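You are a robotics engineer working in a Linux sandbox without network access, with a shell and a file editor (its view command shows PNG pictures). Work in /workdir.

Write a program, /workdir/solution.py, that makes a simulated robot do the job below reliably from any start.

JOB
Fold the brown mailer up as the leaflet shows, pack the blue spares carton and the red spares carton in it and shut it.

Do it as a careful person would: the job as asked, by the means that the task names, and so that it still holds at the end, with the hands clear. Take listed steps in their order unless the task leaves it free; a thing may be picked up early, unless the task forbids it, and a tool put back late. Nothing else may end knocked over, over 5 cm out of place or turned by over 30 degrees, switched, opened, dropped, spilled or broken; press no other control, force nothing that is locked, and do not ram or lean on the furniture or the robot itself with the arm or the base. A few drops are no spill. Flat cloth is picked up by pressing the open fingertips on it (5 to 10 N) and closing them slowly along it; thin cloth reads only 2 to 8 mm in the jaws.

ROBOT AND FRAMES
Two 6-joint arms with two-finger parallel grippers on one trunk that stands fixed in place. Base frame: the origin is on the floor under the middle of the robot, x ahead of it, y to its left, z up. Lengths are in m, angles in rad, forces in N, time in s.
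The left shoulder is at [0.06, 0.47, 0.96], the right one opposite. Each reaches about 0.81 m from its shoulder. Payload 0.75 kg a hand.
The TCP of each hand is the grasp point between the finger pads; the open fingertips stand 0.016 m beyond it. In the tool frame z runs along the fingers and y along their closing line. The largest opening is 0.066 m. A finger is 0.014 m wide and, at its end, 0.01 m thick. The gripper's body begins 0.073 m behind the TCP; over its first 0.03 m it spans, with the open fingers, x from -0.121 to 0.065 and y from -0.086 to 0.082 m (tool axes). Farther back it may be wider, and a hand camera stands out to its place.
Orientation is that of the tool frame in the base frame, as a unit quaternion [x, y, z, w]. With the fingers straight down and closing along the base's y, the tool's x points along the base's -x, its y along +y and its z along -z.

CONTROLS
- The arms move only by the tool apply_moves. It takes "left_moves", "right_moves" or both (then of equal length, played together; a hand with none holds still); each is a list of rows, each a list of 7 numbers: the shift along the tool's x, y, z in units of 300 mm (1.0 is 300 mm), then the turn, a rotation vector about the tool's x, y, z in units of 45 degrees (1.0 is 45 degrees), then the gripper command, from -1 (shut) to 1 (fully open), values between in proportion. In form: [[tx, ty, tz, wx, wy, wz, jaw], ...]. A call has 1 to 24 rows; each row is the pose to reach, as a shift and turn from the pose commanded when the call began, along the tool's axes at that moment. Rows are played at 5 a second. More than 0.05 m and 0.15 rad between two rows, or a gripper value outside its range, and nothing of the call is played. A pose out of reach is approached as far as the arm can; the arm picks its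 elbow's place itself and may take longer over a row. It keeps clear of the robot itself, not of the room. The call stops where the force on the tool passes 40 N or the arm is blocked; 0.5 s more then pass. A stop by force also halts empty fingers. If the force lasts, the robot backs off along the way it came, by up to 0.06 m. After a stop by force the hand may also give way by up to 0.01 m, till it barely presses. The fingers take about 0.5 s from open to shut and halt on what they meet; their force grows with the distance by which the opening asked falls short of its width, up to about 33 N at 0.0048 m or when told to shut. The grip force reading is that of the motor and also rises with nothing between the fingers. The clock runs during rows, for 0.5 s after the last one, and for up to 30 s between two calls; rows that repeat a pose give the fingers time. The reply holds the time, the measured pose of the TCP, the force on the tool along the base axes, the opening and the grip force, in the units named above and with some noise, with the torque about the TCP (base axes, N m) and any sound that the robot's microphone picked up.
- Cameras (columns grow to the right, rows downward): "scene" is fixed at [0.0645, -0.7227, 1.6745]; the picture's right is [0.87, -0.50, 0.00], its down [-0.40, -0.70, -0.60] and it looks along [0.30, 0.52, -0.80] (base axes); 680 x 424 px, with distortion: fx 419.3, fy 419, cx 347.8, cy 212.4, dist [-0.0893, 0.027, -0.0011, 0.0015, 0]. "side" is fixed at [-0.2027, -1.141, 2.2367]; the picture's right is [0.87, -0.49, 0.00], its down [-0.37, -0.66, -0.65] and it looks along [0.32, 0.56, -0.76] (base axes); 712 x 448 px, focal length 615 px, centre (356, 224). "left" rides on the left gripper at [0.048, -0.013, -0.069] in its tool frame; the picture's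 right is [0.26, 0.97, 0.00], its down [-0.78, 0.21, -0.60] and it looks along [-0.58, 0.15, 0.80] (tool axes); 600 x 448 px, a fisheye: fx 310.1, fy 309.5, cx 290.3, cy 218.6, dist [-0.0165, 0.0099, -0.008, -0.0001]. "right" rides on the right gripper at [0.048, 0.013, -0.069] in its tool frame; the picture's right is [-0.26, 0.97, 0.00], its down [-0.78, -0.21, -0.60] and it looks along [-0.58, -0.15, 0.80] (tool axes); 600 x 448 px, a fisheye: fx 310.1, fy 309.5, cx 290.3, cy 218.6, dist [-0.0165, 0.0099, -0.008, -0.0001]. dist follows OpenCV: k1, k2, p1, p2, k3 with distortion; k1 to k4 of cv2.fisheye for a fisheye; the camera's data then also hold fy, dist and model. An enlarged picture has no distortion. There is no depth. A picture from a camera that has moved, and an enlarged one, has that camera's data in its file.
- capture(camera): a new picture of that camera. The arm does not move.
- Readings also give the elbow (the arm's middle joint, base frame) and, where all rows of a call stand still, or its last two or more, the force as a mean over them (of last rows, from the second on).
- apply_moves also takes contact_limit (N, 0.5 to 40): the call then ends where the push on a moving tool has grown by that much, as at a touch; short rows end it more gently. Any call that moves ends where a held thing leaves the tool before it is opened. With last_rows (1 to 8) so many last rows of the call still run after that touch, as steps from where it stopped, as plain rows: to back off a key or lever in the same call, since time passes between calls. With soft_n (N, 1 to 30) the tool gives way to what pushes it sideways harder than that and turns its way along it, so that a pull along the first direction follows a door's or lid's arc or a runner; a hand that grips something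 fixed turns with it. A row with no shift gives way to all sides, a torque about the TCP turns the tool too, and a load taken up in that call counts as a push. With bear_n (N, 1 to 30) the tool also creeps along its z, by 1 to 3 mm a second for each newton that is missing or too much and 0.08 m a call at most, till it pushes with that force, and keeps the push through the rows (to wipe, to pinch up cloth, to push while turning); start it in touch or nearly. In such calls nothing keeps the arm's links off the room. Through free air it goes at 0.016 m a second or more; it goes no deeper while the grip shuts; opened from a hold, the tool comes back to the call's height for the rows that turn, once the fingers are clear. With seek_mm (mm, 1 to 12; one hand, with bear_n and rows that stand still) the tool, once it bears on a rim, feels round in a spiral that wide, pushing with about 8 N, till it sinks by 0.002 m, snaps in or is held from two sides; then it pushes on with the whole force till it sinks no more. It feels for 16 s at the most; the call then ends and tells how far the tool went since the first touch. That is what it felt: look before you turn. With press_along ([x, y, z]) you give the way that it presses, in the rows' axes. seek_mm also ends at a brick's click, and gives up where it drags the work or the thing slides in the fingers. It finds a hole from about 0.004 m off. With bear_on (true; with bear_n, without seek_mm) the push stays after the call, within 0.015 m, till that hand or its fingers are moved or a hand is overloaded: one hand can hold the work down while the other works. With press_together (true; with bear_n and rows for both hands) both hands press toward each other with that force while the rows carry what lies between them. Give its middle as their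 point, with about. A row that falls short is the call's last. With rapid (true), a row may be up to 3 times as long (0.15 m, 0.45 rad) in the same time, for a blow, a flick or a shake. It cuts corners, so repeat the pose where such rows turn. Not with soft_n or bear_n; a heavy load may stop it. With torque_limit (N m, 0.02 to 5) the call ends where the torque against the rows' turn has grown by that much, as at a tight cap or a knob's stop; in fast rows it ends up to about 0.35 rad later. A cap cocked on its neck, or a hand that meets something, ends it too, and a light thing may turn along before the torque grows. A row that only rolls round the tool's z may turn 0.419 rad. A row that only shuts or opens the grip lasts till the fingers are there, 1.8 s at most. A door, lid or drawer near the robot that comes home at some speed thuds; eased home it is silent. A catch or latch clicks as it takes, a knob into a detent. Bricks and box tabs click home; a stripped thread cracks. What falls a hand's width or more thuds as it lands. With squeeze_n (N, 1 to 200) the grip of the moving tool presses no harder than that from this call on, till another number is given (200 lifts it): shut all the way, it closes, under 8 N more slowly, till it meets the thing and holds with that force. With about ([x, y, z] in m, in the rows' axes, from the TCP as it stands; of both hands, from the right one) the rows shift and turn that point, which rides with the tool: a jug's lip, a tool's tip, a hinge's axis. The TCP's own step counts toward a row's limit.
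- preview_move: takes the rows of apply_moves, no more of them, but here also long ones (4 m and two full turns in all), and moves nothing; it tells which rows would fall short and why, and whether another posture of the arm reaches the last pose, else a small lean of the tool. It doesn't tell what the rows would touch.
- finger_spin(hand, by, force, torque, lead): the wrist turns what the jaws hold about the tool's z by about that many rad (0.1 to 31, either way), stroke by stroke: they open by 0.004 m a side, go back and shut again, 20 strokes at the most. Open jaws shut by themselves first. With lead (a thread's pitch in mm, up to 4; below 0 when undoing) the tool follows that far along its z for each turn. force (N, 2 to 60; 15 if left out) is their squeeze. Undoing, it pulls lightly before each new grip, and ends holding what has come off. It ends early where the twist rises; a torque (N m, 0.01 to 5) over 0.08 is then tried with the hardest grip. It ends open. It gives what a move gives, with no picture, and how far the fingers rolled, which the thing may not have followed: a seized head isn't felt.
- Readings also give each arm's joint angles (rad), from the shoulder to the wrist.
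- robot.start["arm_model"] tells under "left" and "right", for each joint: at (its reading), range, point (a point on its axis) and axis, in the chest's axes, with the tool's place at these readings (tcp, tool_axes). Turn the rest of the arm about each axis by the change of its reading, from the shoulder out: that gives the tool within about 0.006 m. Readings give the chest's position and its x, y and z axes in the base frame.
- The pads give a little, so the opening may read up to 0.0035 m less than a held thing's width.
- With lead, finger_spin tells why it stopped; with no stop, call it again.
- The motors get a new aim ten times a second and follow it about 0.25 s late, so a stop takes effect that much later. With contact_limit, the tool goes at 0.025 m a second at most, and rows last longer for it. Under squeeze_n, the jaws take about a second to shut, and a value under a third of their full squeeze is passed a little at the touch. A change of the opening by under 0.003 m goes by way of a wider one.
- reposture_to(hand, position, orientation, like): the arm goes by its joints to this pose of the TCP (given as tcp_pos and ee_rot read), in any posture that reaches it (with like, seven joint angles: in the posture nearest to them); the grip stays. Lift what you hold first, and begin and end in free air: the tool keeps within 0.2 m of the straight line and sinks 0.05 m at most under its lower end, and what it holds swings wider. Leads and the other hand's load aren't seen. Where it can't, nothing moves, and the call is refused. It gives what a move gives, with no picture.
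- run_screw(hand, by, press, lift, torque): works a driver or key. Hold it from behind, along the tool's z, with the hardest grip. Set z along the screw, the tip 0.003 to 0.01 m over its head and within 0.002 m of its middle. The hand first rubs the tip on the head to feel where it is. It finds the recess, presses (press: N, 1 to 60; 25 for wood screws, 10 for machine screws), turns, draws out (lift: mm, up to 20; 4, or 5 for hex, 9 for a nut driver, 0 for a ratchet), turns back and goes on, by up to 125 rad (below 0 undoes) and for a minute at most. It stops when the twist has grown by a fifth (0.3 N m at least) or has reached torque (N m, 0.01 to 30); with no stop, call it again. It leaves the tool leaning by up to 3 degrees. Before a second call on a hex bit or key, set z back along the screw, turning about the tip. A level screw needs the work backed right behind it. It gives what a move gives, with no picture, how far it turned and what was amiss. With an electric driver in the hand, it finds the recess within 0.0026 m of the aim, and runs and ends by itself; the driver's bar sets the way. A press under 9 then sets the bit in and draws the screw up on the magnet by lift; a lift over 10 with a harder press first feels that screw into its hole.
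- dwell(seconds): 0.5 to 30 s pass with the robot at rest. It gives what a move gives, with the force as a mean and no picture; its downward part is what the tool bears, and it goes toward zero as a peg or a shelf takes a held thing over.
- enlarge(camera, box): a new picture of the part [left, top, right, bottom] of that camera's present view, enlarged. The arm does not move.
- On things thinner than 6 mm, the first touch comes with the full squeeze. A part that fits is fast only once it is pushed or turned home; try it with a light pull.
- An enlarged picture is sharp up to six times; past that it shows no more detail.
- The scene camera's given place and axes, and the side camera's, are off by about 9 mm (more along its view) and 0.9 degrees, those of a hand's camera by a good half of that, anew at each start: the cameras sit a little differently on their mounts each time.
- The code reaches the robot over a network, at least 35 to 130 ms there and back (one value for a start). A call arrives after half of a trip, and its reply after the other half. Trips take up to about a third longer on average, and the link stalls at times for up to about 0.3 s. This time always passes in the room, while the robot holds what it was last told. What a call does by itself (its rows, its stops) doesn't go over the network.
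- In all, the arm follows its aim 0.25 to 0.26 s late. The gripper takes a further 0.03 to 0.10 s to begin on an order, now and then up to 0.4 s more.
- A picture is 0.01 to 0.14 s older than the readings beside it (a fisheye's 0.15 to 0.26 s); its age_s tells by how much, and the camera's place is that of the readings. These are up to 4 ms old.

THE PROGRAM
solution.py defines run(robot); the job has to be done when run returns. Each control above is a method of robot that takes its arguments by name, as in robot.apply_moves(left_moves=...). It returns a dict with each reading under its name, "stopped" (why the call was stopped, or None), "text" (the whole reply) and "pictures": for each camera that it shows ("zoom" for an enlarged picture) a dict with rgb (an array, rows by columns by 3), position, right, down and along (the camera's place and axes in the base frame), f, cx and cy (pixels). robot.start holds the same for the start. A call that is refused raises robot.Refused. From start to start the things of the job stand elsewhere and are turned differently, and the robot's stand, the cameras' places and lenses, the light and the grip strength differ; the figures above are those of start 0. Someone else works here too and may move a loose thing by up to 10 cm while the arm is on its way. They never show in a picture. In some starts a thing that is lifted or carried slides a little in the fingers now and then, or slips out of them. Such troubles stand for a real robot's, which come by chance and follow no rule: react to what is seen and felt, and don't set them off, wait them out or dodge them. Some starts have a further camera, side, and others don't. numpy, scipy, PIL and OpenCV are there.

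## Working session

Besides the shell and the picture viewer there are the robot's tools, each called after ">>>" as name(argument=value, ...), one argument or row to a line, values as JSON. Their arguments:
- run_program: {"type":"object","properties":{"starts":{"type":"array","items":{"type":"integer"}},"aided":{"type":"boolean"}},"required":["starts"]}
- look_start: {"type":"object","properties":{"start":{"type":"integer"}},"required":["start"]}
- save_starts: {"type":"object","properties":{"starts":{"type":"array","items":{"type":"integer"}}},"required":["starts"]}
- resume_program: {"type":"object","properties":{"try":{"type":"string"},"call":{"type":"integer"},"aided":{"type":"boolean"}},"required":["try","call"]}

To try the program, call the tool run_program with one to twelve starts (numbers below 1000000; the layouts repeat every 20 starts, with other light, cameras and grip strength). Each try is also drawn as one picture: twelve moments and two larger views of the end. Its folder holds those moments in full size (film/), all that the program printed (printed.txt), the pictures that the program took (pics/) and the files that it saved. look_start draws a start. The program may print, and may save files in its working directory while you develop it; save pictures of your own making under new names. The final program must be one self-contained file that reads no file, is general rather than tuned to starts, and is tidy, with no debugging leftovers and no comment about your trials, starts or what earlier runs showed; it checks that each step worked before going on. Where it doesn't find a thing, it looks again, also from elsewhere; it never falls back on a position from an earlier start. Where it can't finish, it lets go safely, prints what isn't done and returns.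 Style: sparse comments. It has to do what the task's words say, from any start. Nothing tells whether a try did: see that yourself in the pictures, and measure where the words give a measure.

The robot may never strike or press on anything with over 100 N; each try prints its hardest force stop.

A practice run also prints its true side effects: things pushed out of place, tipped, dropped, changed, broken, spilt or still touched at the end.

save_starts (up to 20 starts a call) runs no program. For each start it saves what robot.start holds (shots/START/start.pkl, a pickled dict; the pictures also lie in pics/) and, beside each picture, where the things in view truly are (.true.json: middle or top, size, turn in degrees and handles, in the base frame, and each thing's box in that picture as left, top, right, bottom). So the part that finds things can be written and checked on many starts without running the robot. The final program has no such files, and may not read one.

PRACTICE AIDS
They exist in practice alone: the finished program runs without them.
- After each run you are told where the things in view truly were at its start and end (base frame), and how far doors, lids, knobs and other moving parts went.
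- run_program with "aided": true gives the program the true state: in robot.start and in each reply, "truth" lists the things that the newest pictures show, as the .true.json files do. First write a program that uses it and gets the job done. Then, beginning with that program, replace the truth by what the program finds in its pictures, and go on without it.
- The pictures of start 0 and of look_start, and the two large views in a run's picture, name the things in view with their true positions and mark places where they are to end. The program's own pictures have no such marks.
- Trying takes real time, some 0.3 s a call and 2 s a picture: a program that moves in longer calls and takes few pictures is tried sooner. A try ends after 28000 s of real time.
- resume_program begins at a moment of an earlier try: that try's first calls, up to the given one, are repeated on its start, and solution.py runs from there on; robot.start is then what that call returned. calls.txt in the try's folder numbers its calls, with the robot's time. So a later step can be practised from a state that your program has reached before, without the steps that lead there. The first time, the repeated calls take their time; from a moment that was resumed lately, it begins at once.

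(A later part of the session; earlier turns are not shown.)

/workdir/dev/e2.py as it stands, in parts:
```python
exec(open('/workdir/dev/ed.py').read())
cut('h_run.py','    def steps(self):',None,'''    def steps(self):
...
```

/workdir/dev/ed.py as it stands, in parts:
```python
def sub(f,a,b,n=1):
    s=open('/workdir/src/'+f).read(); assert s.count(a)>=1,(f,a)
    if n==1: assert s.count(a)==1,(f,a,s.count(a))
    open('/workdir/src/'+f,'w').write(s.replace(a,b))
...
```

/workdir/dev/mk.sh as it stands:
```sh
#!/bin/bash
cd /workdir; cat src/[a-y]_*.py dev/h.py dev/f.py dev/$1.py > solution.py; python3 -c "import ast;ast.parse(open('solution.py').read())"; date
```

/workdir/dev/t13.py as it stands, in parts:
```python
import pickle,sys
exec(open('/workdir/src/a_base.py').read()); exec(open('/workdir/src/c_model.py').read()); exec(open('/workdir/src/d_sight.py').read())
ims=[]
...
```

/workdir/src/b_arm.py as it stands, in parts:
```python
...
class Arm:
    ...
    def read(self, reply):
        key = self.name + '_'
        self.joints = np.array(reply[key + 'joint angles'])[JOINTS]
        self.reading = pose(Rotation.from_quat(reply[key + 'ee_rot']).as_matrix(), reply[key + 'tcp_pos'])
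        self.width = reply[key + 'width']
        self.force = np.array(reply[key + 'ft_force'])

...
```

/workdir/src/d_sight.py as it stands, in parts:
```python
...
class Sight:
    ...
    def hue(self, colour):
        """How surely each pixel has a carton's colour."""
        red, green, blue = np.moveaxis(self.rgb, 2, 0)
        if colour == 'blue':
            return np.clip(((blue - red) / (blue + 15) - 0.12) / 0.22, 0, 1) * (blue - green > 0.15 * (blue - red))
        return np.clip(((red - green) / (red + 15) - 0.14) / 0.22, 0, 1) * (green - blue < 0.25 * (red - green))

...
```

```bash
cd /workdir; cp -r src src_ctx12a; python3 - <<'E'
exec(open('/workdir/dev/ed.py').read())
sub('d_sight.py','(blue - red) / (blue + 15)','(blue - red) / (np.minimum(blue, 110) + 15)')
sub('d_sight.py','(red - green) / (red + 15)','(red - green) / (np.minimum(red, 150) + 15)')
E
dev/mk.sh all; timeout 500 python3 dev/dry2.py 0,6,14 | tail -5; cat dev/s.sh dev/ll.sh; ls runs | tail -20
```

```text
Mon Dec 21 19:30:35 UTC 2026
  #  > drag [415, 88, 1299]
  #  > drag [389, 112, 349]
  #  > stow red 0.21 32
  #  > slide_to blue -1 f20/l20 [436, -104]
  #  > stow blue 2.04 -32.0
#!/bin/bash
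for d in $(ls -d /workdir/runs/$1*); do echo "$(basename $d): $(grep -E '^ >|^==|^FAILED|^DONE|stopped|BAD|TILT[0-9][0-9]' $d/log.txt | grep -v 'held thing left' | sed -E 's/^ > ([a-z_]+).*/\1/; s/^== (.*)/[\1]/; s/.*TEXT ([0-9]+) (stopped[^(]*\([a-z ]*\): [a-z ]{0,30}).*/<\1 \2>/; s/^## (o[0-9]+).*BAD.*/BAD:\1/; s/^## (o[0-9]+).*(TILT[0-9]+).*/\2/' | uniq -c | awk '{c=$1; $1=""; printf "%s%s", $0, (c>1? "*" c : "")}')"; done
#!/bin/bash
# usage: ll.sh run [width] [from-regex]
d=$(ls -d /workdir/runs/$1* | head -1); echo $d; if [ -n "$3" ]; then sed -n "/$3/,\$p" $d/log.txt; else cat $d/log.txt; fi | grep -v CHECKPOINT | cut -c1-${2:-200}; tail -4 $d/printed.txt
066_start205
066_start207
066_start208
066_start212
066_start216
066_start217
067_start205
068_start205
069_start300
069_start301
069_start302
069_start303
069_start304
069_start306
069_start309
069_start310
069_start311
069_start313
069_start314
069_start337
```

>>> run_program(
  starts=[405,406,407,408,412,414,415,416,417,418,419,434],
)

```text
start 405: the program ran to its end; ended at 954 s after 419 calls; force stops 0; side effects: none; picture: runs/070_start405/film.png
truly, at the start (base frame, m): brown mailer middle [0.338, 0.092, 0.741], turned -92.0 degrees; blue spares carton middle [0.583, -0.126, 0.748], turned -164.0 degrees; brown mailer inside top [0.342, 0.091, 0.743], turned -92.0 degrees; red spares carton middle [0.487, -0.104, 0.748], turned 35.0 degrees; brown mailer front wall middle [0.258, 0.095, 0.741], turned to 0.0 degrees (shut 90.0, open 0.0); wing jig middle [0.539, -0.62, 0.763], turned -90.0 degrees; brown mailer back wall middle [0.419, 0.089, 0.741], turned to -0.0 degrees (shut 90.0, open 0.0); brown mailer left outer wall middle [0.343, 0.214, 0.741], turned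 to -0.0 degrees (shut 90.0, open 0.0); brown mailer left front ear middle [0.264, 0.207, 0.741], turned to -0.0 degrees (shut 90.0, open 0.0); brown mailer left back ear middle [0.422, 0.201, 0.741], turned to 0.0 degrees (shut 90.0, open 0.0); brown mailer left wall top middle [0.344, 0.246, 0.741], turned to -0.0 degrees (shut 90.0, open 0.0); brown mailer right outer wall middle [0.334, -0.031, 0.741], turned to -0.0 degrees (shut 90.0, open 0.0); brown mailer right front ear middle [0.255, -0.018, 0.741], turned to -0.0 degrees (shut 90.0, open 0.0); brown mailer right back ear middle [0.413, -0.024, 0.741], turned to 0.0 degrees (shut 90.0, open 0.0); brown mailer lid middle [0.498, 0.086, 0.741], turned to -0.0 degrees (shut 90.0, open 0.0); brown mailer left inner wall middle [0.345, 0.278, 0.741], turned to -0.0 degrees (shut 90.0, open 0.0)
truly, at the end (base frame, m): brown mailer middle [0.36, 0.054, 0.741], turned -85.0 degrees; blue spares carton middle [0.349, 0.085, 0.751], turned -176.0 degrees; brown mailer inside top [0.364, 0.055, 0.743], turned -85.0 degrees; red spares carton middle [0.351, 0.02, 0.751], turned 6.0 degrees; brown mailer right wall top middle [0.368, -0.036, 0.8], turned to 82.8 degrees (shut 90.0, open 0.0); brown mailer left wall top middle [0.352, 0.144, 0.8], turned to 82.3 degrees (shut 90.0, open 0.0); brown mailer right outer wall middle [0.368, -0.039, 0.771], turned to 89.6 degrees (shut 90.0, open 0.0); brown mailer right front ear middle [0.335, -0.038, 0.772], turned to 89.4 degrees (shut 90.0, open 0.0); brown mailer right inner wall middle [0.367, -0.032, 0.772], turned to 96.5 degrees (shut 90.0, open 0.0); brown mailer right lid wing middle [0.367, -0.023, 0.777], turned to 103.3 degrees (shut 90.0, open 0.0); brown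 mailer right back ear middle [0.396, -0.033, 0.769], turned to 89.5 degrees (shut 90.0, open 0.0); brown mailer left outer wall middle [0.352, 0.147, 0.771], turned to 89.6 degrees (shut 90.0, open 0.0); brown mailer left front ear middle [0.319, 0.141, 0.772], turned to 89.4 degrees (shut 90.0, open 0.0); brown mailer left inner wall middle [0.352, 0.14, 0.772], turned to 96.9 degrees (shut 90.0, open 0.0); brown mailer left lid wing middle [0.354, 0.132, 0.776], turned to 100.1 degrees (shut 90.0, open 0.0); brown mailer left back ear middle [0.38, 0.146, 0.769], turned to 89.5 degrees (shut 90.0, open 0.0)
truly, parts that move: brown mailer front wall turns from 90 (shut) to 0 (open) degrees: 0 at the start, 0 to 147 on the way, 82.7 at the end; brown mailer back wall turns from 90 (shut) to 0 (open) degrees: -0 at the start, -0 to 146.1 on the way, 91.3 at the end; brown mailer left outer wall turns from 90 (shut) to 0 (open) degrees: -0 at the start, -1.3 to 90.7 on the way, 89.6 at the end; brown mailer left front ear turns from 90 (shut) to 0 (open) degrees: -0 at the start, -27.9 to 167.7 on the way, 89.4 at the end; brown mailer left back ear turns from 90 (shut) to 0 (open) degrees: 0 at the start, -22.6 to 165.2 on the way, 89.5 at the end; brown mailer left wall top turns from 90 (shut) to 0 (open) degrees: -0 at the start, -0.4 to 90.4 on the way, 82.3 at the end; brown mailer right outer wall turns from 90 (shut) to 0 (open) degrees: -0 at the start, -0.7 to 90.7 on the way, 89.6 at the end; brown mailer right front ear turns from 90 (shut) to 0 (open) degrees: -0 at the start, -27.9 to 169 on the way, 89.4 at the end

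start 406: the program ran to its end; ended at 997 s after 453 calls; force stops 0; side effects: none; picture: runs/070_start406/film.png
truly, at the start (base frame, m): brown mailer middle [0.434, 0.153, 0.741], turned 55.0 degrees; blue spares carton middle [0.379, -0.137, 0.748], turned 68.0 degrees; brown mailer inside top [0.43, 0.156, 0.743], turned 55.0 degrees; red spares carton middle [0.558, -0.118, 0.748], turned -135.0 degrees; brown mailer back wall middle [0.367, 0.199, 0.741], turned to -0.0 degrees (shut 90.0, open 0.0); brown mailer lid middle [0.303, 0.244, 0.741], turned to -0.0 degrees (shut 90.0, open 0.0); brown mailer left inner wall middle [0.327, 0.0, 0.741], turned to -0.0 degrees (shut 90.0, open 0.0); brown mailer right back ear middle [0.433, 0.291, 0.741], turned to 0.0 degrees (shut 90.0, open 0.0); brown mailer left wall top middle [0.345, 0.026, 0.741], turned to -0.0 degrees (shut 90.0, open 0.0); brown mailer right lid wing middle [0.361, 0.329, 0.741], turned to 0.0 degrees (shut 90.0, open 0.0); brown mailer left back ear middle [0.305, 0.106, 0.741], turned to 0.0 degrees (shut 90.0, open 0.0); brown mailer left lid wing middle [0.244, 0.16, 0.741], turned to 0.0 degrees (shut 90.0, open 0.0); brown mailer tuck flap middle [0.241, 0.287, 0.741], turned to -0.0 degrees (shut 90.0, open 0.0); brown mailer left front ear middle [0.434, 0.016, 0.741], turned to -0.0 degrees (shut 90.0, open 0.0); brown mailer left outer wall middle [0.364, 0.053, 0.741], turned to -0.0 degrees (shut 90.0, open 0.0); brown mailer right outer wall middle [0.504, 0.254, 0.741], turned to -0.0 degrees (shut 90.0, open 0.0)
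truly, at the end (base frame, m): brown mailer middle [0.37, 0.061, 0.741], turned -87.0 degrees; blue spares carton middle [0.359, 0.094, 0.751], turned -178.0 degrees; brown mailer inside top [0.374, 0.062, 0.743], turned -87.0 degrees; red spares carton middle [0.36, 0.027, 0.751], turned -176.0 degrees; brown mailer right wall top middle [0.374, -0.029, 0.8], turned to 82.1 degrees (shut 90.0, open 0.0); brown mailer left wall top middle [0.366, 0.151, 0.8], turned to 84.2 degrees (shut 90.0, open 0.0); brown mailer right outer wall middle [0.374, -0.032, 0.771], turned to 89.6 degrees (shut 90.0, open 0.0); brown mailer right front ear middle [0.342, -0.03, 0.772], turned to 89.4 degrees (shut 90.0, open 0.0); brown mailer right inner wall middle [0.374, -0.025, 0.772], turned to 97.1 degrees (shut 90.0, open 0.0); brown mailer right lid wing middle [0.375, -0.016, 0.777], turned to 103.3 degrees (shut 90.0, open 0.0); brown mailer left outer wall middle [0.366, 0.155, 0.771], turned to 89.5 degrees (shut 90.0, open 0.0); brown mailer right back ear middle [0.403, -0.027, 0.769], turned to 89.5 degrees (shut 90.0, open 0.0); brown mailer left front ear middle [0.334, 0.15, 0.772], turned to 89.4 degrees (shut 90.0, open 0.0); brown mailer left inner wall middle [0.366, 0.148, 0.772], turned to 95.1 degrees (shut 90.0, open 0.0); brown mailer left lid wing middle [0.368, 0.14, 0.776], turned to 100.2 degrees (shut 90.0, open 0.0); brown mailer left back ear middle [0.395, 0.153, 0.769], turned to 89.5 degrees (shut 90.0, open 0.0)
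truly, parts that move: brown mailer back wall turns from 90 (shut) to 0 (open) degrees: -0 at the start, -0 to 146 on the way, 91.3 at the end; brown mailer lid turns from 90 (shut) to 0 (open) degrees: -0 at the start, -0 to 91.4 on the way, 91.3 at the end; brown mailer left inner wall turns from 90 (shut) to 0 (open) degrees: -0 at the start, -0 to 99.4 on the way, 95.1 at the end; brown mailer right back ear turns from 90 (shut) to 0 (open) degrees: 0 at the start, -22.3 to 161.2 on the way, 89.5 at the end; brown mailer left wall top turns from 90 (shut) to 0 (open) degrees: -0 at the start, -0.4 to 90.2 on the way, 84.2 at the end; brown mailer right lid wing turns from 90 (shut) to 0 (open) degrees: 0 at the start, 0 to 172 on the way, 103.3 at the end; brown mailer left back ear turns from 90 (shut) to 0 (open) degrees: 0 at the start, -22.3 to 169.2 on the way, 89.5 at the end; brown mailer left lid wing turns from 90 (shut) to 0 (open) degrees: 0 at the start, 0 to 172 on the way, 100.2 at the end

start 407: the program ran to its end; ended at 930 s after 412 calls; force stops 0; side effects: none; picture: runs/070_start407/film.png
truly, at the start (base frame, m): brown mailer middle [0.308, 0.064, 0.741], turned -84.0 degrees; blue spares carton middle [0.46, -0.127, 0.748], turned 41.0 degrees; brown mailer inside top [0.312, 0.064, 0.743], turned -84.0 degrees; red spares carton middle [0.559, -0.122, 0.748], turned -5.0 degrees; brown mailer left back ear middle [0.375, 0.184, 0.741], turned to 0.0 degrees (shut 90.0, open 0.0); brown mailer right inner wall middle [0.327, -0.121, 0.741], turned to -0.0 degrees (shut 90.0, open 0.0); brown mailer left lid wing middle [0.456, 0.183, 0.741], turned to 0.0 degrees (shut 90.0, open 0.0); brown mailer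 left outer wall middle [0.295, 0.186, 0.741], turned to -0.0 degrees (shut 90.0, open 0.0); brown mailer left wall top middle [0.292, 0.218, 0.741], turned to -0.0 degrees (shut 90.0, open 0.0); brown mailer right wall top middle [0.324, -0.09, 0.741], turned to -0.0 degrees (shut 90.0, open 0.0); brown mailer left inner wall middle [0.289, 0.249, 0.741], turned to -0.0 degrees (shut 90.0, open 0.0); brown mailer back wall middle [0.388, 0.072, 0.741], turned to -0.0 degrees (shut 90.0, open 0.0); brown mailer right outer wall middle [0.321, -0.058, 0.741], turned to -0.0 degrees (shut 90.0, open 0.0); brown mailer right back ear middle [0.398, -0.04, 0.741], turned to 0.0 degrees (shut 90.0, open 0.0); brown mailer lid middle [0.467, 0.081, 0.741], turned to -0.0 degrees (shut 90.0, open 0.0); brown mailer left front ear middle [0.218, 0.167, 0.741], turned to -0.0 degrees (shut 90.0, open 0.0)
truly, at the end (base frame, m): brown mailer middle [0.373, 0.068, 0.741], turned -91.0 degrees; blue spares carton middle [0.367, 0.1, 0.751], turned -1.0 degrees; brown mailer inside top [0.377, 0.068, 0.743], turned -91.0 degrees; red spares carton middle [0.367, 0.034, 0.751], turned -1.0 degrees; brown mailer left wall top middle [0.375, 0.158, 0.8], turned to 80.4 degrees (shut 90.0, open 0.0); brown mailer right wall top middle [0.371, -0.022, 0.8], turned to 80.3 degrees (shut 90.0, open 0.0); brown mailer left outer wall middle [0.376, 0.162, 0.771], turned to 89.6 degrees (shut 90.0, open 0.0); brown mailer left front ear middle [0.343, 0.159, 0.772], turned to 89.4 degrees (shut 90.0, open 0.0); brown mailer left inner wall middle [0.375, 0.155, 0.772], turned to 98.7 degrees (shut 90.0, open 0.0); brown mailer right outer wall middle [0.371, -0.025, 0.771], turned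 to 89.6 degrees (shut 90.0, open 0.0); brown mailer left lid wing middle [0.376, 0.146, 0.776], turned to 100.2 degrees (shut 90.0, open 0.0); brown mailer right front ear middle [0.338, -0.021, 0.772], turned to 89.4 degrees (shut 90.0, open 0.0); brown mailer right inner wall middle [0.371, -0.018, 0.772], turned to 98.8 degrees (shut 90.0, open 0.0); brown mailer left back ear middle [0.404, 0.158, 0.769], turned to 89.5 degrees (shut 90.0, open 0.0); brown mailer right lid wing middle [0.372, -0.009, 0.777], turned to 103.3 degrees (shut 90.0, open 0.0); brown mailer right back ear middle [0.399, -0.023, 0.769], turned to 89.5 degrees (shut 90.0, open 0.0)
truly, parts that move: brown mailer left back ear turns from 90 (shut) to 0 (open) degrees: 0 at the start, -18.4 to 162.7 on the way, 89.5 at the end; brown mailer right inner wall turns from 90 (shut) to 0 (open) degrees: -0 at the start, -0 to 107.7 on the way, 98.8 at the end; brown mailer left lid wing turns from 90 (shut) to 0 (open) degrees: 0 at the start, 0 to 172 on the way, 100.2 at the end; brown mailer left outer wall turns from 90 (shut) to 0 (open) degrees: -0 at the start, -0.1 to 90.7 on the way, 89.6 at the end; brown mailer left wall top turns from 90 (shut) to 0 (open) degrees: -0 at the start, -0.4 to 90.3 on the way, 80.4 at the end; brown mailer right wall top turns from 90 (shut) to 0 (open) degrees: -0 at the start, -0.5 to 90.6 on the way, 80.3 at the end; brown mailer left inner wall turns from 90 (shut) to 0 (open) degrees: -0 at the start, -0 to 110.8 on the way, 98.7 at the end; brown mailer back wall turns from 90 (shut) to 0 (open) degrees: -0 at the start, -0 to 144.5 on the way, 91.3 at the end

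start 408: the program ran to its end; ended at 1048 s after 491 calls; force stops 0; side effects: none; picture: runs/070_start408/film.png
truly, at the start (base frame, m): brown mailer middle [0.347, 0.131, 0.741], turned -118.0 degrees; blue spares carton middle [0.654, 0.114, 0.748], turned 162.0 degrees; brown mailer inside top [0.351, 0.129, 0.743], turned -118.0 degrees; red spares carton middle [0.64, -0.075, 0.748], turned 78.0 degrees; brown mailer left wall top middle [0.42, 0.267, 0.741], turned to -0.0 degrees (shut 90.0, open 0.0); brown mailer left inner wall middle [0.435, 0.295, 0.741], turned to -0.0 degrees (shut 90.0, open 0.0); brown mailer left outer wall middle [0.405, 0.239, 0.741], turned to -0.0 degrees (shut 90.0, open 0.0); brown mailer left front ear middle [0.331, 0.267, 0.741], turned to -0.0 degrees (shut 90.0, open 0.0); brown mailer left back ear middle [0.47, 0.193, 0.741], turned to 0.0 degrees (shut 90.0, open 0.0); brown mailer front wall middle [0.276, 0.169, 0.741], turned to 0.0 degrees (shut 90.0, open 0.0); brown mailer back wall middle [0.418, 0.093, 0.741], turned to -0.0 degrees (shut 90.0, open 0.0); brown mailer left lid wing middle [0.537, 0.146, 0.741], turned to 0.0 degrees (shut 90.0, open 0.0); wing jig middle [0.539, -0.57, 0.763], turned -90.0 degrees; brown mailer lid middle [0.488, 0.056, 0.741], turned to -0.0 degrees (shut 90.0, open 0.0); brown mailer right front ear middle [0.224, 0.069, 0.741], turned to -0.0 degrees (shut 90.0, open 0.0); brown mailer right outer wall middle [0.289, 0.023, 0.741], turned to -0.0 degrees (shut 90.0, open 0.0)
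truly, at the end (base frame, m): brown mailer middle [0.367, 0.048, 0.741], turned -89.0 degrees; blue spares carton middle [0.359, 0.083, 0.751], turned -180.0 degrees; brown mailer inside top [0.371, 0.048, 0.743], turned -89.0 degrees; red spares carton middle [0.358, 0.016, 0.751], turned 1.0 degrees; brown mailer right wall top middle [0.369, -0.042, 0.8], turned to 80.1 degrees (shut 90.0, open 0.0); brown mailer right outer wall middle [0.369, -0.045, 0.771], turned to 89.6 degrees (shut 90.0, open 0.0); brown mailer left wall top middle [0.365, 0.138, 0.8], turned to 80.4 degrees (shut 90.0, open 0.0); brown mailer right inner wall middle [0.369, -0.038, 0.772], turned to 99.1 degrees (shut 90.0, open 0.0); brown mailer right front ear middle [0.336, -0.043, 0.772], turned to 89.4 degrees (shut 90.0, open 0.0); brown mailer right lid wing middle [0.37, -0.029, 0.777], turned to 103.3 degrees (shut 90.0, open 0.0); brown mailer right back ear middle [0.398, -0.041, 0.769], turned to 89.5 degrees (shut 90.0, open 0.0); brown mailer left outer wall middle [0.365, 0.142, 0.771], turned to 89.6 degrees (shut 90.0, open 0.0); brown mailer left front ear middle [0.333, 0.138, 0.772], turned to 89.5 degrees (shut 90.0, open 0.0); brown mailer left inner wall middle [0.366, 0.135, 0.772], turned to 98.8 degrees (shut 90.0, open 0.0); brown mailer left lid wing middle [0.367, 0.127, 0.776], turned to 99.8 degrees (shut 90.0, open 0.0); brown mailer left back ear middle [0.394, 0.139, 0.769], turned to 89.5 degrees (shut 90.0, open 0.0)
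truly, parts that move: brown mailer left wall top turns from 90 (shut) to 0 (open) degrees: -0 at the start, -0.4 to 81.4 on the way, 80.4 at the end; brown mailer left inner wall turns from 90 (shut) to 0 (open) degrees: -0 at the start, -0 to 106.9 on the way, 98.8 at the end; brown mailer left outer wall turns from 90 (shut) to 0 (open) degrees: -0 at the start, -0.1 to 90.6 on the way, 89.6 at the end; brown mailer left front ear turns from 90 (shut) to 0 (open) degrees: -0 at the start, -33.4 to 166.9 on the way, 89.5 at the end; brown mailer left back ear turns from 90 (shut) to 0 (open) degrees: 0 at the start, -18.6 to 168.9 on the way, 89.5 at the end; brown mailer front wall turns from 90 (shut) to 0 (open) degrees: 0 at the start, 0 to 148.2 on the way, 82.4 at the end; brown mailer back wall turns from 90 (shut) to 0 (open) degrees: -0 at the start, -0 to 144.6 on the way, 91.3 at the end; brown mailer left lid wing turns from 90 (shut) to 0 (open) degrees: 0 at the start, 0 to 172 on the way, 99.8 at the end

start 412: the program ran to its end; ended at 1020 s after 466 calls; force stops 1, the hardest at 40 N; side effects: none; picture: runs/070_start412/film.png
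truly, at the start (base frame, m): brown mailer middle [0.404, 0.206, 0.741], turned -94.0 degrees; blue spares carton middle [0.524, -0.104, 0.748], turned -101.0 degrees; brown mailer inside top [0.408, 0.206, 0.743], turned -94.0 degrees; red spares carton middle [0.569, 0.0, 0.748], turned 134.0 degrees; wing jig middle [0.539, -0.62, 0.763], turned -90.0 degrees; brown mailer front wall middle [0.324, 0.212, 0.741], turned to 0.0 degrees (shut 90.0, open 0.0); brown mailer left front ear middle [0.333, 0.324, 0.741], turned to -0.0 degrees (shut 90.0, open 0.0); brown mailer left outer wall middle [0.413, 0.329, 0.741], turned to -0.0 degrees (shut 90.0, open 0.0); brown mailer right front ear middle [0.317, 0.1, 0.741], turned to -0.0 degrees (shut 90.0, open 0.0); brown mailer back wall middle [0.485, 0.201, 0.741], turned to -0.0 degrees (shut 90.0, open 0.0); brown mailer left wall top middle [0.415, 0.361, 0.741], turned to -0.0 degrees (shut 90.0, open 0.0); brown mailer right outer wall middle [0.395, 0.084, 0.741], turned to -0.0 degrees (shut 90.0, open 0.0); brown mailer left back ear middle [0.491, 0.313, 0.741], turned to 0.0 degrees (shut 90.0, open 0.0); brown mailer left inner wall middle [0.418, 0.392, 0.741], turned to -0.0 degrees (shut 90.0, open 0.0); brown mailer right wall top middle [0.393, 0.052, 0.741], turned to -0.0 degrees (shut 90.0, open 0.0); brown mailer right back ear middle [0.475, 0.089, 0.741], turned to 0.0 degrees (shut 90.0, open 0.0)
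truly, at the end (base frame, m): brown mailer middle [0.371, 0.062, 0.741], turned -88.0 degrees; blue spares carton middle [0.355, 0.094, 0.751], turned -178.0 degrees; red spares carton middle [0.361, 0.027, 0.751], turned 3.0 degrees; brown mailer right wall top middle [0.374, -0.028, 0.8], turned to 80.5 degrees (shut 90.0, open 0.0); brown mailer left wall top middle [0.368, 0.152, 0.8], turned to 80.6 degrees (shut 90.0, open 0.0); brown mailer right outer wall middle [0.374, -0.032, 0.771], turned to 89.6 degrees (shut 90.0, open 0.0); brown mailer right inner wall middle [0.374, -0.025, 0.772], turned to 98.7 degrees (shut 90.0, open 0.0); brown mailer right front ear middle [0.342, -0.029, 0.771], turned to 89.4 degrees (shut 90.0, open 0.0); brown mailer right lid wing middle [0.374, -0.015, 0.777], turned to 103.3 degrees (shut 90.0, open 0.0); brown mailer left outer wall middle [0.368, 0.155, 0.771], turned to 89.6 degrees (shut 90.0, open 0.0); brown mailer left front ear middle [0.336, 0.151, 0.771], turned to 89.4 degrees (shut 90.0, open 0.0); brown mailer right back ear middle [0.402, -0.027, 0.769], turned to 89.5 degrees (shut 90.0, open 0.0); brown mailer left inner wall middle [0.368, 0.148, 0.772], turned to 98.6 degrees (shut 90.0, open 0.0); brown mailer left lid wing middle [0.369, 0.14, 0.776], turned to 99.7 degrees (shut 90.0, open 0.0); brown mailer left back ear middle [0.396, 0.153, 0.769], turned to 89.5 degrees (shut 90.0, open 0.0); brown mailer lid middle [0.371, 0.062, 0.797], turned to 91.3 degrees (shut 90.0, open 0.0)
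truly, parts that move: brown mailer front wall turns from 90 (shut) to 0 (open) degrees: 0 at the start, 0 to 147.3 on the way, 83.8 at the end; brown mailer left front ear turns from 90 (shut) to 0 (open) degrees: -0 at the start, -29.2 to 168 on the way, 89.4 at the end; brown mailer left outer wall turns from 90 (shut) to 0 (open) degrees: -0 at the start, -0 to 90.7 on the way, 89.6 at the end; brown mailer right front ear turns from 90 (shut) to 0 (open) degrees: -0 at the start, -29.2 to 170.9 on the way, 89.4 at the end; brown mailer back wall turns from 90 (shut) to 0 (open) degrees: -0 at the start, -0 to 144.7 on the way, 91.3 at the end; brown mailer left wall top turns from 90 (shut) to 0 (open) degrees: -0 at the start, -0.4 to 90.3 on the way, 80.6 at the end; brown mailer right outer wall turns from 90 (shut) to 0 (open) degrees: -0 at the start, -0.8 to 90.7 on the way, 89.6 at the end; brown mailer left back ear turns from 90 (shut) to 0 (open) degrees: 0 at the start, -18.9 to 163.8 on the way, 89.5 at the end

start 414: the program ran to its end; ended at 1026 s after 475 calls; force stops 1, the hardest at 40 N; side effects: none; picture: runs/070_start414/film.png
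truly, at the start (base frame, m): brown mailer middle [0.394, 0.075, 0.741], turned 57.0 degrees; blue spares carton middle [0.564, -0.021, 0.748], turned 117.0 degrees; brown mailer inside top [0.39, 0.077, 0.743], turned 57.0 degrees; red spares carton middle [0.545, -0.152, 0.748], turned 12.0 degrees; brown mailer right back ear middle [0.389, 0.212, 0.741], turned to 0.0 degrees (shut 90.0, open 0.0); brown mailer back wall middle [0.326, 0.119, 0.741], turned to -0.0 degrees (shut 90.0, open 0.0); brown mailer right lid wing middle [0.316, 0.248, 0.741], turned to 0.0 degrees (shut 90.0, open 0.0); brown mailer right outer wall middle [0.46, 0.178, 0.741], turned to -0.0 degrees (shut 90.0, open 0.0); brown mailer right wall top middle [0.478, 0.205, 0.741], turned to -0.0 degrees (shut 90.0, open 0.0); brown mailer lid middle [0.26, 0.162, 0.741], turned to -0.0 degrees (shut 90.0, open 0.0); brown mailer right inner wall middle [0.495, 0.231, 0.741], turned to -0.0 degrees (shut 90.0, open 0.0); brown mailer right front ear middle [0.521, 0.126, 0.741], turned to -0.0 degrees (shut 90.0, open 0.0); brown mailer front wall middle [0.461, 0.031, 0.741], turned to 0.0 degrees (shut 90.0, open 0.0); brown mailer tuck flap middle [0.197, 0.203, 0.741], turned to -0.0 degrees (shut 90.0, open 0.0); brown mailer left back ear middle [0.266, 0.024, 0.741], turned to 0.0 degrees (shut 90.0, open 0.0); wing jig middle [0.539, -0.67, 0.763], turned -90.0 degrees
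truly, at the end (base frame, m): brown mailer middle [0.37, 0.067, 0.741], turned -89.0 degrees; brown mailer inside top [0.374, 0.067, 0.743], turned -89.0 degrees; red spares carton middle [0.361, 0.099, 0.751], turned -1.0 degrees; brown mailer right wall top middle [0.371, -0.023, 0.8], turned to 80.2 degrees (shut 90.0, open 0.0); brown mailer left wall top middle [0.369, 0.157, 0.8], turned to 80.2 degrees (shut 90.0, open 0.0); brown mailer right outer wall middle [0.371, -0.027, 0.771], turned to 89.6 degrees (shut 90.0, open 0.0); brown mailer right inner wall middle [0.371, -0.019, 0.772], turned to 99.0 degrees (shut 90.0, open 0.0); brown mailer right front ear middle [0.338, -0.024, 0.772], turned to 89.5 degrees (shut 90.0, open 0.0); brown mailer right lid wing middle [0.372, -0.01, 0.777], turned to 103.3 degrees (shut 90.0, open 0.0); brown mailer right back ear middle [0.399, -0.023, 0.769], turned to 89.5 degrees (shut 90.0, open 0.0); brown mailer left outer wall middle [0.369, 0.16, 0.771], turned to 89.6 degrees (shut 90.0, open 0.0); brown mailer left front ear middle [0.336, 0.157, 0.772], turned to 89.4 degrees (shut 90.0, open 0.0); brown mailer left inner wall middle [0.369, 0.153, 0.772], turned to 99.0 degrees (shut 90.0, open 0.0); brown mailer left lid wing middle [0.37, 0.145, 0.776], turned to 100.1 degrees (shut 90.0, open 0.0); brown mailer left back ear middle [0.397, 0.157, 0.769], turned to 89.5 degrees (shut 90.0, open 0.0); brown mailer lid middle [0.37, 0.067, 0.797], turned to 91.3 degrees (shut 90.0, open 0.0)
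truly, parts that move: brown mailer right back ear turns from 90 (shut) to 0 (open) degrees: 0 at the start, -17.6 to 164.5 on the way, 89.5 at the end; brown mailer back wall turns from 90 (shut) to 0 (open) degrees: -0 at the start, -0.1 to 144.2 on the way, 91.3 at the end; brown mailer right lid wing turns from 90 (shut) to 0 (open) degrees: 0 at the start, 0 to 172 on the way, 103.3 at the end; brown mailer right outer wall turns from 90 (shut) to 0 (open) degrees: -0 at the start, -0.9 to 90.8 on the way, 89.6 at the end; brown mailer right wall top turns from 90 (shut) to 0 (open) degrees: -0 at the start, -0.4 to 86.9 on the way, 80.2 at the end; brown mailer lid turns from 90 (shut) to 0 (open) degrees: -0 at the start, -0.2 to 91.4 on the way, 91.3 at the end; brown mailer right inner wall turns from 90 (shut) to 0 (open) degrees: -0 at the start, -0 to 108.5 on the way, 99 at the end; brown mailer right front ear turns from 90 (shut) to 0 (open) degrees: -0 at the start, -29.7 to 172 on the way, 89.5 at the end

start 415: the program ran to its end; ended at 963 s after 447 calls; force stops 1, the hardest at 40 N; side effects: none; picture: runs/070_start415/film.png
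truly, at the start (base frame, m): brown mailer middle [0.354, 0.132, 0.741], turned -119.0 degrees; blue spares carton middle [0.46, -0.1, 0.748], turned -68.0 degrees; brown mailer inside top [0.357, 0.13, 0.743], turned -119.0 degrees; red spares carton middle [0.611, -0.092, 0.748], turned -158.0 degrees; wing jig middle [0.539, -0.57, 0.763], turned -90.0 degrees; brown mailer front wall middle [0.283, 0.171, 0.741], turned to 0.0 degrees (shut 90.0, open 0.0); brown mailer left front ear middle [0.338, 0.269, 0.741], turned to -0.0 degrees (shut 90.0, open 0.0); brown mailer right front ear middle [0.23, 0.071, 0.741], turned to -0.0 degrees (shut 90.0, open 0.0); brown mailer left outer wall middle [0.412, 0.24, 0.741], turned to -0.0 degrees (shut 90.0, open 0.0); brown mailer back wall middle [0.424, 0.093, 0.741], turned to -0.0 degrees (shut 90.0, open 0.0); brown mailer right outer wall middle [0.295, 0.025, 0.741], turned to -0.0 degrees (shut 90.0, open 0.0); brown mailer left wall top middle [0.428, 0.268, 0.741], turned to -0.0 degrees (shut 90.0, open 0.0); brown mailer right wall top middle [0.279, -0.004, 0.741], turned to -0.0 degrees (shut 90.0, open 0.0); brown mailer left back ear middle [0.477, 0.193, 0.741], turned to 0.0 degrees (shut 90.0, open 0.0); brown mailer right back ear middle [0.369, -0.004, 0.741], turned to 0.0 degrees (shut 90.0, open 0.0); brown mailer left inner wall middle [0.443, 0.296, 0.741], turned to -0.0 degrees (shut 90.0, open 0.0)
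truly, at the end (base frame, m): brown mailer middle [0.366, 0.06, 0.741], turned -90.0 degrees; blue spares carton middle [0.353, 0.095, 0.751], turned -179.0 degrees; brown mailer inside top [0.37, 0.06, 0.743], turned -90.0 degrees; red spares carton middle [0.357, 0.026, 0.751], turned -179.0 degrees; brown mailer right wall top middle [0.367, -0.03, 0.8], turned to 81.7 degrees (shut 90.0, open 0.0); brown mailer left wall top middle [0.366, 0.15, 0.8], turned to 80.9 degrees (shut 90.0, open 0.0); brown mailer right outer wall middle [0.367, -0.034, 0.771], turned to 89.6 degrees (shut 90.0, open 0.0); brown mailer right inner wall middle [0.367, -0.027, 0.772], turned to 97.5 degrees (shut 90.0, open 0.0); brown mailer right front ear middle [0.334, -0.031, 0.772], turned to 89.4 degrees (shut 90.0, open 0.0); brown mailer right lid wing middle [0.368, -0.017, 0.777], turned to 103.3 degrees (shut 90.0, open 0.0); brown mailer right back ear middle [0.396, -0.03, 0.769], turned to 89.5 degrees (shut 90.0, open 0.0); brown mailer left outer wall middle [0.366, 0.153, 0.771], turned to 89.6 degrees (shut 90.0, open 0.0); brown mailer left front ear middle [0.333, 0.15, 0.772], turned to 89.4 degrees (shut 90.0, open 0.0); brown mailer left inner wall middle [0.366, 0.146, 0.772], turned to 98.3 degrees (shut 90.0, open 0.0); brown mailer left lid wing middle [0.367, 0.138, 0.776], turned to 99.9 degrees (shut 90.0, open 0.0); brown mailer left back ear middle [0.394, 0.15, 0.769], turned to 89.5 degrees (shut 90.0, open 0.0)
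truly, parts that move: brown mailer front wall turns from 90 (shut) to 0 (open) degrees: 0 at the start, 0 to 146.8 on the way, 82.6 at the end; brown mailer left front ear turns from 90 (shut) to 0 (open) degrees: -0 at the start, -27.9 to 171.5 on the way, 89.4 at the end; brown mailer right front ear turns from 90 (shut) to 0 (open) degrees: -0 at the start, -27.9 to 170.8 on the way, 89.4 at the end; brown mailer left outer wall turns from 90 (shut) to 0 (open) degrees: -0 at the start, -0.1 to 90.7 on the way, 89.6 at the end; brown mailer back wall turns from 90 (shut) to 0 (open) degrees: -0 at the start, -0 to 144 on the way, 91.3 at the end; brown mailer right outer wall turns from 90 (shut) to 0 (open) degrees: -0 at the start, -0.9 to 90.7 on the way, 89.6 at the end; brown mailer left wall top turns from 90 (shut) to 0 (open) degrees: -0 at the start, -1.4 to 85.9 on the way, 80.9 at the end; brown mailer right wall top turns from 90 (shut) to 0 (open) degrees: -0 at the start, -0.4 to 90.1 on the way, 81.7 at the end

start 416: the program ran to its end; ended at 971 s after 460 calls; force stops 0; side effects: none; picture: runs/070_start416/film.png
truly, at the start (base frame, m): brown mailer middle [0.316, 0.06, 0.741], turned -82.0 degrees; blue spares carton middle [0.68, -0.157, 0.748], turned -30.0 degrees; brown mailer inside top [0.32, 0.061, 0.743], turned -82.0 degrees; red spares carton middle [0.618, -0.054, 0.748], turned 175.0 degrees; brown mailer left outer wall middle [0.298, 0.181, 0.741], turned to -0.0 degrees (shut 90.0, open 0.0); brown mailer left back ear middle [0.377, 0.183, 0.741], turned to 0.0 degrees (shut 90.0, open 0.0); brown mailer left wall top middle [0.293, 0.213, 0.741], turned to -0.0 degrees (shut 90.0, open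 0.0); brown mailer left front ear middle [0.221, 0.16, 0.741], turned to -0.0 degrees (shut 90.0, open 0.0); brown mailer left inner wall middle [0.288, 0.244, 0.741], turned to -0.0 degrees (shut 90.0, open 0.0); brown mailer back wall middle [0.395, 0.072, 0.741], turned to -0.0 degrees (shut 90.0, open 0.0); brown mailer front wall middle [0.236, 0.048, 0.741], turned to 0.0 degrees (shut 90.0, open 0.0); brown mailer left lid wing middle [0.459, 0.185, 0.741], turned to 0.0 degrees (shut 90.0, open 0.0); brown mailer lid middle [0.473, 0.083, 0.741], turned to -0.0 degrees (shut 90.0, open 0.0); brown mailer right inner wall middle [0.343, -0.124, 0.741], turned to -0.0 degrees (shut 90.0, open 0.0); brown mailer right wall top middle [0.338, -0.093, 0.741], turned to -0.0 degrees (shut 90.0, open 0.0); brown mailer right outer wall middle [0.333, -0.061, 0.741], turned to -0.0 degrees (shut 90.0, open 0.0)
truly, at the end (base frame, m): brown mailer middle [0.368, 0.072, 0.741], turned -88.0 degrees; blue spares carton middle [0.356, 0.106, 0.751], turned 2.0 degrees; brown mailer inside top [0.372, 0.072, 0.743], turned -88.0 degrees; red spares carton middle [0.358, 0.039, 0.751], turned -178.0 degrees; brown mailer left wall top middle [0.365, 0.162, 0.8], turned to 80.5 degrees (shut 90.0, open 0.0); brown mailer right wall top middle [0.371, -0.018, 0.8], turned to 78.8 degrees (shut 90.0, open 0.0); brown mailer left outer wall middle [0.365, 0.166, 0.771], turned to 89.6 degrees (shut 90.0, open 0.0); brown mailer left front ear middle [0.333, 0.161, 0.772], turned to 89.4 degrees (shut 90.0, open 0.0); brown mailer left inner wall middle [0.365, 0.159, 0.772], turned to 98.7 degrees (shut 90.0, open 0.0); brown mailer right outer wall middle [0.371, -0.021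, 0.771], turned to 89.6 degrees (shut 90.0, open 0.0); brown mailer left lid wing middle [0.366, 0.151, 0.776], turned to 99.9 degrees (shut 90.0, open 0.0); brown mailer right front ear middle [0.339, -0.019, 0.772], turned to 89.4 degrees (shut 90.0, open 0.0); brown mailer right inner wall middle [0.371, -0.014, 0.773], turned to 100.3 degrees (shut 90.0, open 0.0); brown mailer left back ear middle [0.393, 0.163, 0.769], turned to 89.5 degrees (shut 90.0, open 0.0); brown mailer right lid wing middle [0.372, -0.005, 0.777], turned to 103.3 degrees (shut 90.0, open 0.0); brown mailer right back ear middle [0.399, -0.017, 0.769], turned to 89.5 degrees (shut 90.0, open 0.0)
truly, parts that move: brown mailer left outer wall turns from 90 (shut) to 0 (open) degrees: -0 at the start, -0.1 to 90.7 on the way, 89.6 at the end; brown mailer left back ear turns from 90 (shut) to 0 (open) degrees: 0 at the start, -19.3 to 164.8 on the way, 89.5 at the end; brown mailer left wall top turns from 90 (shut) to 0 (open) degrees: -0 at the start, -0.5 to 87.8 on the way, 80.5 at the end; brown mailer left front ear turns from 90 (shut) to 0 (open) degrees: -0 at the start, -28.7 to 168.6 on the way, 89.4 at the end; brown mailer left inner wall turns from 90 (shut) to 0 (open) degrees: -0 at the start, -0 to 100.7 on the way, 98.7 at the end; brown mailer back wall turns from 90 (shut) to 0 (open) degrees: -0 at the start, -0 to 144.8 on the way, 91.3 at the end; brown mailer front wall turns from 90 (shut) to 0 (open) degrees: 0 at the start, 0 to 147.2 on the way, 83 at the end; brown mailer left lid wing turns from 90 (shut) to 0 (open) degrees: 0 at the start, 0 to 172 on the way, 99.9 at the end

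start 417: the program ran to its end; ended at 1077 s after 484 calls; force stops 0; side effects: none; picture: runs/070_start417/film.png
truly, at the start (base frame, m): brown mailer middle [0.37, 0.008, 0.741], turned 47.0 degrees; blue spares carton middle [0.591, -0.102, 0.748], turned -75.0 degrees; brown mailer inside top [0.368, 0.011, 0.743], turned 47.0 degrees; red spares carton middle [0.666, -0.18, 0.748], turned 34.0 degrees; brown mailer back wall middle [0.311, 0.063, 0.741], turned to -0.0 degrees (shut 90.0, open 0.0); brown mailer right back ear middle [0.389, 0.144, 0.741], turned to 0.0 degrees (shut 90.0, open 0.0); brown mailer lid middle [0.254, 0.117, 0.741], turned to -0.0 degrees (shut 90.0, open 0.0); brown mailer right lid wing middle [0.324, 0.192, 0.741], turned to 0.0 degrees (shut 90.0, open 0.0); brown mailer right outer wall middle [0.454, 0.098, 0.741], turned to -0.0 degrees (shut 90.0, open 0.0); brown mailer right wall top middle [0.476, 0.121, 0.741], turned to -0.0 degrees (shut 90.0, open 0.0); brown mailer tuck flap middle [0.199, 0.168, 0.741], turned to -0.0 degrees (shut 90.0, open 0.0); brown mailer left back ear middle [0.236, -0.02, 0.741], turned to 0.0 degrees (shut 90.0, open 0.0); brown mailer left lid wing middle [0.183, 0.041, 0.741], turned to 0.0 degrees (shut 90.0, open 0.0); brown mailer right inner wall middle [0.497, 0.145, 0.741], turned to -0.0 degrees (shut 90.0, open 0.0); brown mailer front wall middle [0.429, -0.047, 0.741], turned to 0.0 degrees (shut 90.0, open 0.0); brown mailer right front ear middle [0.505, 0.037, 0.741], turned to -0.0 degrees (shut 90.0, open 0.0)
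truly, at the end (base frame, m): brown mailer middle [0.372, 0.065, 0.741], turned -90.0 degrees; blue spares carton middle [0.358, 0.095, 0.751], turned 180.0 degrees; brown mailer inside top [0.376, 0.065, 0.743], turned -90.0 degrees; red spares carton middle [0.361, 0.028, 0.751], turned -2.0 degrees; brown mailer left wall top middle [0.371, 0.156, 0.8], turned to 83.5 degrees (shut 90.0, open 0.0); brown mailer right wall top middle [0.372, -0.025, 0.8], turned to 82.0 degrees (shut 90.0, open 0.0); brown mailer left outer wall middle [0.371, 0.159, 0.771], turned to 89.5 degrees (shut 90.0, open 0.0); brown mailer left front ear middle [0.339, 0.155, 0.772], turned to 89.4 degrees (shut 90.0, open 0.0); brown mailer left inner wall middle [0.371, 0.152, 0.772], turned to 95.7 degrees (shut 90.0, open 0.0); brown mailer right outer wall middle [0.372, -0.028, 0.771], turned to 89.6 degrees (shut 90.0, open 0.0); brown mailer left lid wing middle [0.372, 0.144, 0.776], turned to 100.3 degrees (shut 90.0, open 0.0); brown mailer right front ear middle [0.339, -0.025, 0.772], turned to 89.4 degrees (shut 90.0, open 0.0); brown mailer right inner wall middle [0.372, -0.021, 0.772], turned to 97.2 degrees (shut 90.0, open 0.0); brown mailer left back ear middle [0.4, 0.156, 0.769], turned to 89.5 degrees (shut 90.0, open 0.0); brown mailer right lid wing middle [0.373, -0.012, 0.777], turned to 103.3 degrees (shut 90.0, open 0.0); brown mailer right back ear middle [0.4, -0.025, 0.769], turned to 89.5 degrees (shut 90.0, open 0.0)
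truly, parts that move: brown mailer back wall turns from 90 (shut) to 0 (open) degrees: -0 at the start, -0 to 144.4 on the way, 91.3 at the end; brown mailer right back ear turns from 90 (shut) to 0 (open) degrees: 0 at the start, -18.2 to 157.3 on the way, 89.5 at the end; brown mailer lid turns from 90 (shut) to 0 (open) degrees: -0 at the start, -1.8 to 91.4 on the way, 91.3 at the end; brown mailer right lid wing turns from 90 (shut) to 0 (open) degrees: 0 at the start, 0 to 172 on the way, 103.3 at the end; brown mailer right outer wall turns from 90 (shut) to 0 (open) degrees: -0 at the start, -0.9 to 90.7 on the way, 89.6 at the end; brown mailer right wall top turns from 90 (shut) to 0 (open) degrees: -0 at the start, -0.4 to 92.5 on the way, 82 at the end; brown mailer tuck flap turns from 90 (shut) to 0 (open) degrees: -0 at the start, -0.1 to 116.2 on the way, 88 at the end; brown mailer left back ear turns from 90 (shut) to 0 (open) degrees: 0 at the start, -18.2 to 156 on the way, 89.5 at the end

start 418: the program ran to its end; ended at 1010 s after 453 calls; force stops 0; side effects: none; picture: runs/070_start418/film.png
truly, at the start (base frame, m): brown mailer middle [0.386, 0.131, 0.741], turned -69.0 degrees; blue spares carton middle [0.57, -0.094, 0.748], turned 69.0 degrees; brown mailer inside top [0.39, 0.133, 0.743], turned -69.0 degrees; red spares carton middle [0.68, -0.167, 0.748], turned 50.0 degrees; brown mailer front wall middle [0.311, 0.103, 0.741], turned to 0.0 degrees (shut 90.0, open 0.0); brown mailer left front ear middle [0.272, 0.208, 0.741], turned to -0.0 degrees (shut 90.0, open 0.0); brown mailer left outer wall middle [0.343, 0.246, 0.741], turned to -0.0 degrees (shut 90.0, open 0.0); brown mailer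 back wall middle [0.462, 0.16, 0.741], turned to -0.0 degrees (shut 90.0, open 0.0); brown mailer right front ear middle [0.352, -0.002, 0.741], turned to -0.0 degrees (shut 90.0, open 0.0); brown mailer left wall top middle [0.331, 0.276, 0.741], turned to -0.0 degrees (shut 90.0, open 0.0); brown mailer right outer wall middle [0.429, 0.017, 0.741], turned to -0.0 degrees (shut 90.0, open 0.0); brown mailer left back ear middle [0.42, 0.264, 0.741], turned to 0.0 degrees (shut 90.0, open 0.0); brown mailer left inner wall middle [0.32, 0.305, 0.741], turned to -0.0 degrees (shut 90.0, open 0.0); brown mailer right wall top middle [0.441, -0.014, 0.741], turned to -0.0 degrees (shut 90.0, open 0.0); brown mailer right back ear middle [0.5, 0.054, 0.741], turned to 0.0 degrees (shut 90.0, open 0.0); wing jig middle [0.539, -0.67, 0.763], turned -90.0 degrees
truly, at the end (base frame, m): brown mailer middle [0.376, 0.071, 0.741], turned -89.0 degrees; blue spares carton middle [0.362, 0.102, 0.751], turned 0.0 degrees; brown mailer inside top [0.38, 0.071, 0.743], turned -89.0 degrees; red spares carton middle [0.363, 0.038, 0.751], turned 1.0 degrees; brown mailer left wall top middle [0.375, 0.161, 0.8], turned to 80.0 degrees (shut 90.0, open 0.0); brown mailer right wall top middle [0.377, -0.019, 0.8], turned to 80.9 degrees (shut 90.0, open 0.0); brown mailer left outer wall middle [0.375, 0.165, 0.771], turned to 89.6 degrees (shut 90.0, open 0.0); brown mailer left front ear middle [0.343, 0.161, 0.771], turned to 89.4 degrees (shut 90.0, open 0.0); brown mailer left inner wall middle [0.375, 0.158, 0.773], turned to 99.2 degrees (shut 90.0, open 0.0); brown mailer left lid wing middle [0.376, 0.149, 0.776], turned to 100.1 degrees (shut 90.0, open 0.0); brown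 mailer right outer wall middle [0.377, -0.022, 0.771], turned to 89.6 degrees (shut 90.0, open 0.0); brown mailer right front ear middle [0.345, -0.019, 0.771], turned to 89.4 degrees (shut 90.0, open 0.0); brown mailer right inner wall middle [0.377, -0.015, 0.772], turned to 98.3 degrees (shut 90.0, open 0.0); brown mailer left back ear middle [0.403, 0.162, 0.769], turned to 89.5 degrees (shut 90.0, open 0.0); brown mailer right lid wing middle [0.378, -0.006, 0.777], turned to 103.3 degrees (shut 90.0, open 0.0); brown mailer right back ear middle [0.405, -0.019, 0.769], turned to 89.5 degrees (shut 90.0, open 0.0)
truly, parts that move: brown mailer front wall turns from 90 (shut) to 0 (open) degrees: 0 at the start, 0 to 146.9 on the way, 84 at the end; brown mailer left front ear turns from 90 (shut) to 0 (open) degrees: -0 at the start, -27.9 to 170.1 on the way, 89.4 at the end; brown mailer left outer wall turns from 90 (shut) to 0 (open) degrees: -0 at the start, -0 to 90.7 on the way, 89.6 at the end; brown mailer back wall turns from 90 (shut) to 0 (open) degrees: -0 at the start, -0 to 142.7 on the way, 91.3 at the end; brown mailer right front ear turns from 90 (shut) to 0 (open) degrees: -0 at the start, -27.9 to 168.1 on the way, 89.4 at the end; brown mailer left wall top turns from 90 (shut) to 0 (open) degrees: -0 at the start, -0.4 to 80.4 on the way, 80 at the end; brown mailer right outer wall turns from 90 (shut) to 0 (open) degrees: -0 at the start, -0.8 to 90.6 on the way, 89.6 at the end; brown mailer left back ear turns from 90 (shut) to 0 (open) degrees: 0 at the start, -13.6 to 162.5 on the way, 89.5 at the end

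start 419: the program ran to its end; ended at 911 s after 415 calls; force stops 0; side effects: none; picture: runs/070_start419/film.png
truly, at the start (base frame, m): brown mailer middle [0.351, 0.015, 0.741], turned -65.0 degrees; blue spares carton middle [0.625, -0.107, 0.748], turned 157.0 degrees; brown mailer inside top [0.354, 0.017, 0.743], turned -65.0 degrees; red spares carton middle [0.524, -0.143, 0.748], turned -38.0 degrees; brown mailer left outer wall middle [0.3, 0.126, 0.741], turned to -0.0 degrees (shut 90.0, open 0.0); brown mailer left back ear middle [0.376, 0.15, 0.741], turned to 0.0 degrees (shut 90.0, open 0.0); brown mailer back wall middle [0.424, 0.049, 0.741], turned to -0.0 degrees (shut 90.0, open 0.0); brown mailer left wall top middle [0.286, 0.156, 0.741], turned to -0.0 degrees (shut 90.0, open 0.0); brown mailer left front ear middle [0.232, 0.084, 0.741], turned to -0.0 degrees (shut 90.0, open 0.0); brown mailer front wall middle [0.278, -0.018, 0.741], turned to 0.0 degrees (shut 90.0, open 0.0); brown mailer left inner wall middle [0.273, 0.184, 0.741], turned to -0.0 degrees (shut 90.0, open 0.0); brown mailer left lid wing middle [0.453, 0.175, 0.741], turned to 0.0 degrees (shut 90.0, open 0.0); brown mailer lid middle [0.496, 0.082, 0.741], turned to -0.0 degrees (shut 90.0, open 0.0); brown mailer right back ear middle [0.47, -0.054, 0.741], turned to 0.0 degrees (shut 90.0, open 0.0); brown mailer right outer wall middle [0.402, -0.096, 0.741], turned to -0.0 degrees (shut 90.0, open 0.0); wing jig middle [0.539, -0.67, 0.763], turned -90.0 degrees
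truly, at the end (base frame, m): brown mailer middle [0.366, 0.071, 0.741], turned -86.0 degrees; blue spares carton middle [0.354, 0.038, 0.751], turned -176.0 degrees; brown mailer inside top [0.37, 0.071, 0.743], turned -86.0 degrees; red spares carton middle [0.352, 0.104, 0.751], turned 3.0 degrees; brown mailer left wall top middle [0.36, 0.161, 0.8], turned to 80.0 degrees (shut 90.0, open 0.0); brown mailer right wall top middle [0.372, -0.019, 0.8], turned to 81.8 degrees (shut 90.0, open 0.0); brown mailer left outer wall middle [0.36, 0.164, 0.771], turned to 89.6 degrees (shut 90.0, open 0.0); brown mailer left front ear middle [0.328, 0.159, 0.772], turned to 89.5 degrees (shut 90.0, open 0.0); brown mailer left inner wall middle [0.361, 0.157, 0.773], turned to 99.2 degrees (shut 90.0, open 0.0); brown mailer right outer wall middle [0.372, -0.022, 0.771], turned to 89.6 degrees (shut 90.0, open 0.0); brown mailer left lid wing middle [0.362, 0.149, 0.776], turned to 100.3 degrees (shut 90.0, open 0.0); brown mailer right front ear middle [0.339, -0.021, 0.772], turned to 89.4 degrees (shut 90.0, open 0.0); brown mailer right inner wall middle [0.372, -0.015, 0.772], turned to 97.4 degrees (shut 90.0, open 0.0); brown mailer right lid wing middle [0.372, -0.006, 0.777], turned to 103.3 degrees (shut 90.0, open 0.0); brown mailer left back ear middle [0.389, 0.163, 0.769], turned to 89.5 degrees (shut 90.0, open 0.0); brown mailer right back ear middle [0.4, -0.017, 0.769], turned to 89.5 degrees (shut 90.0, open 0.0)
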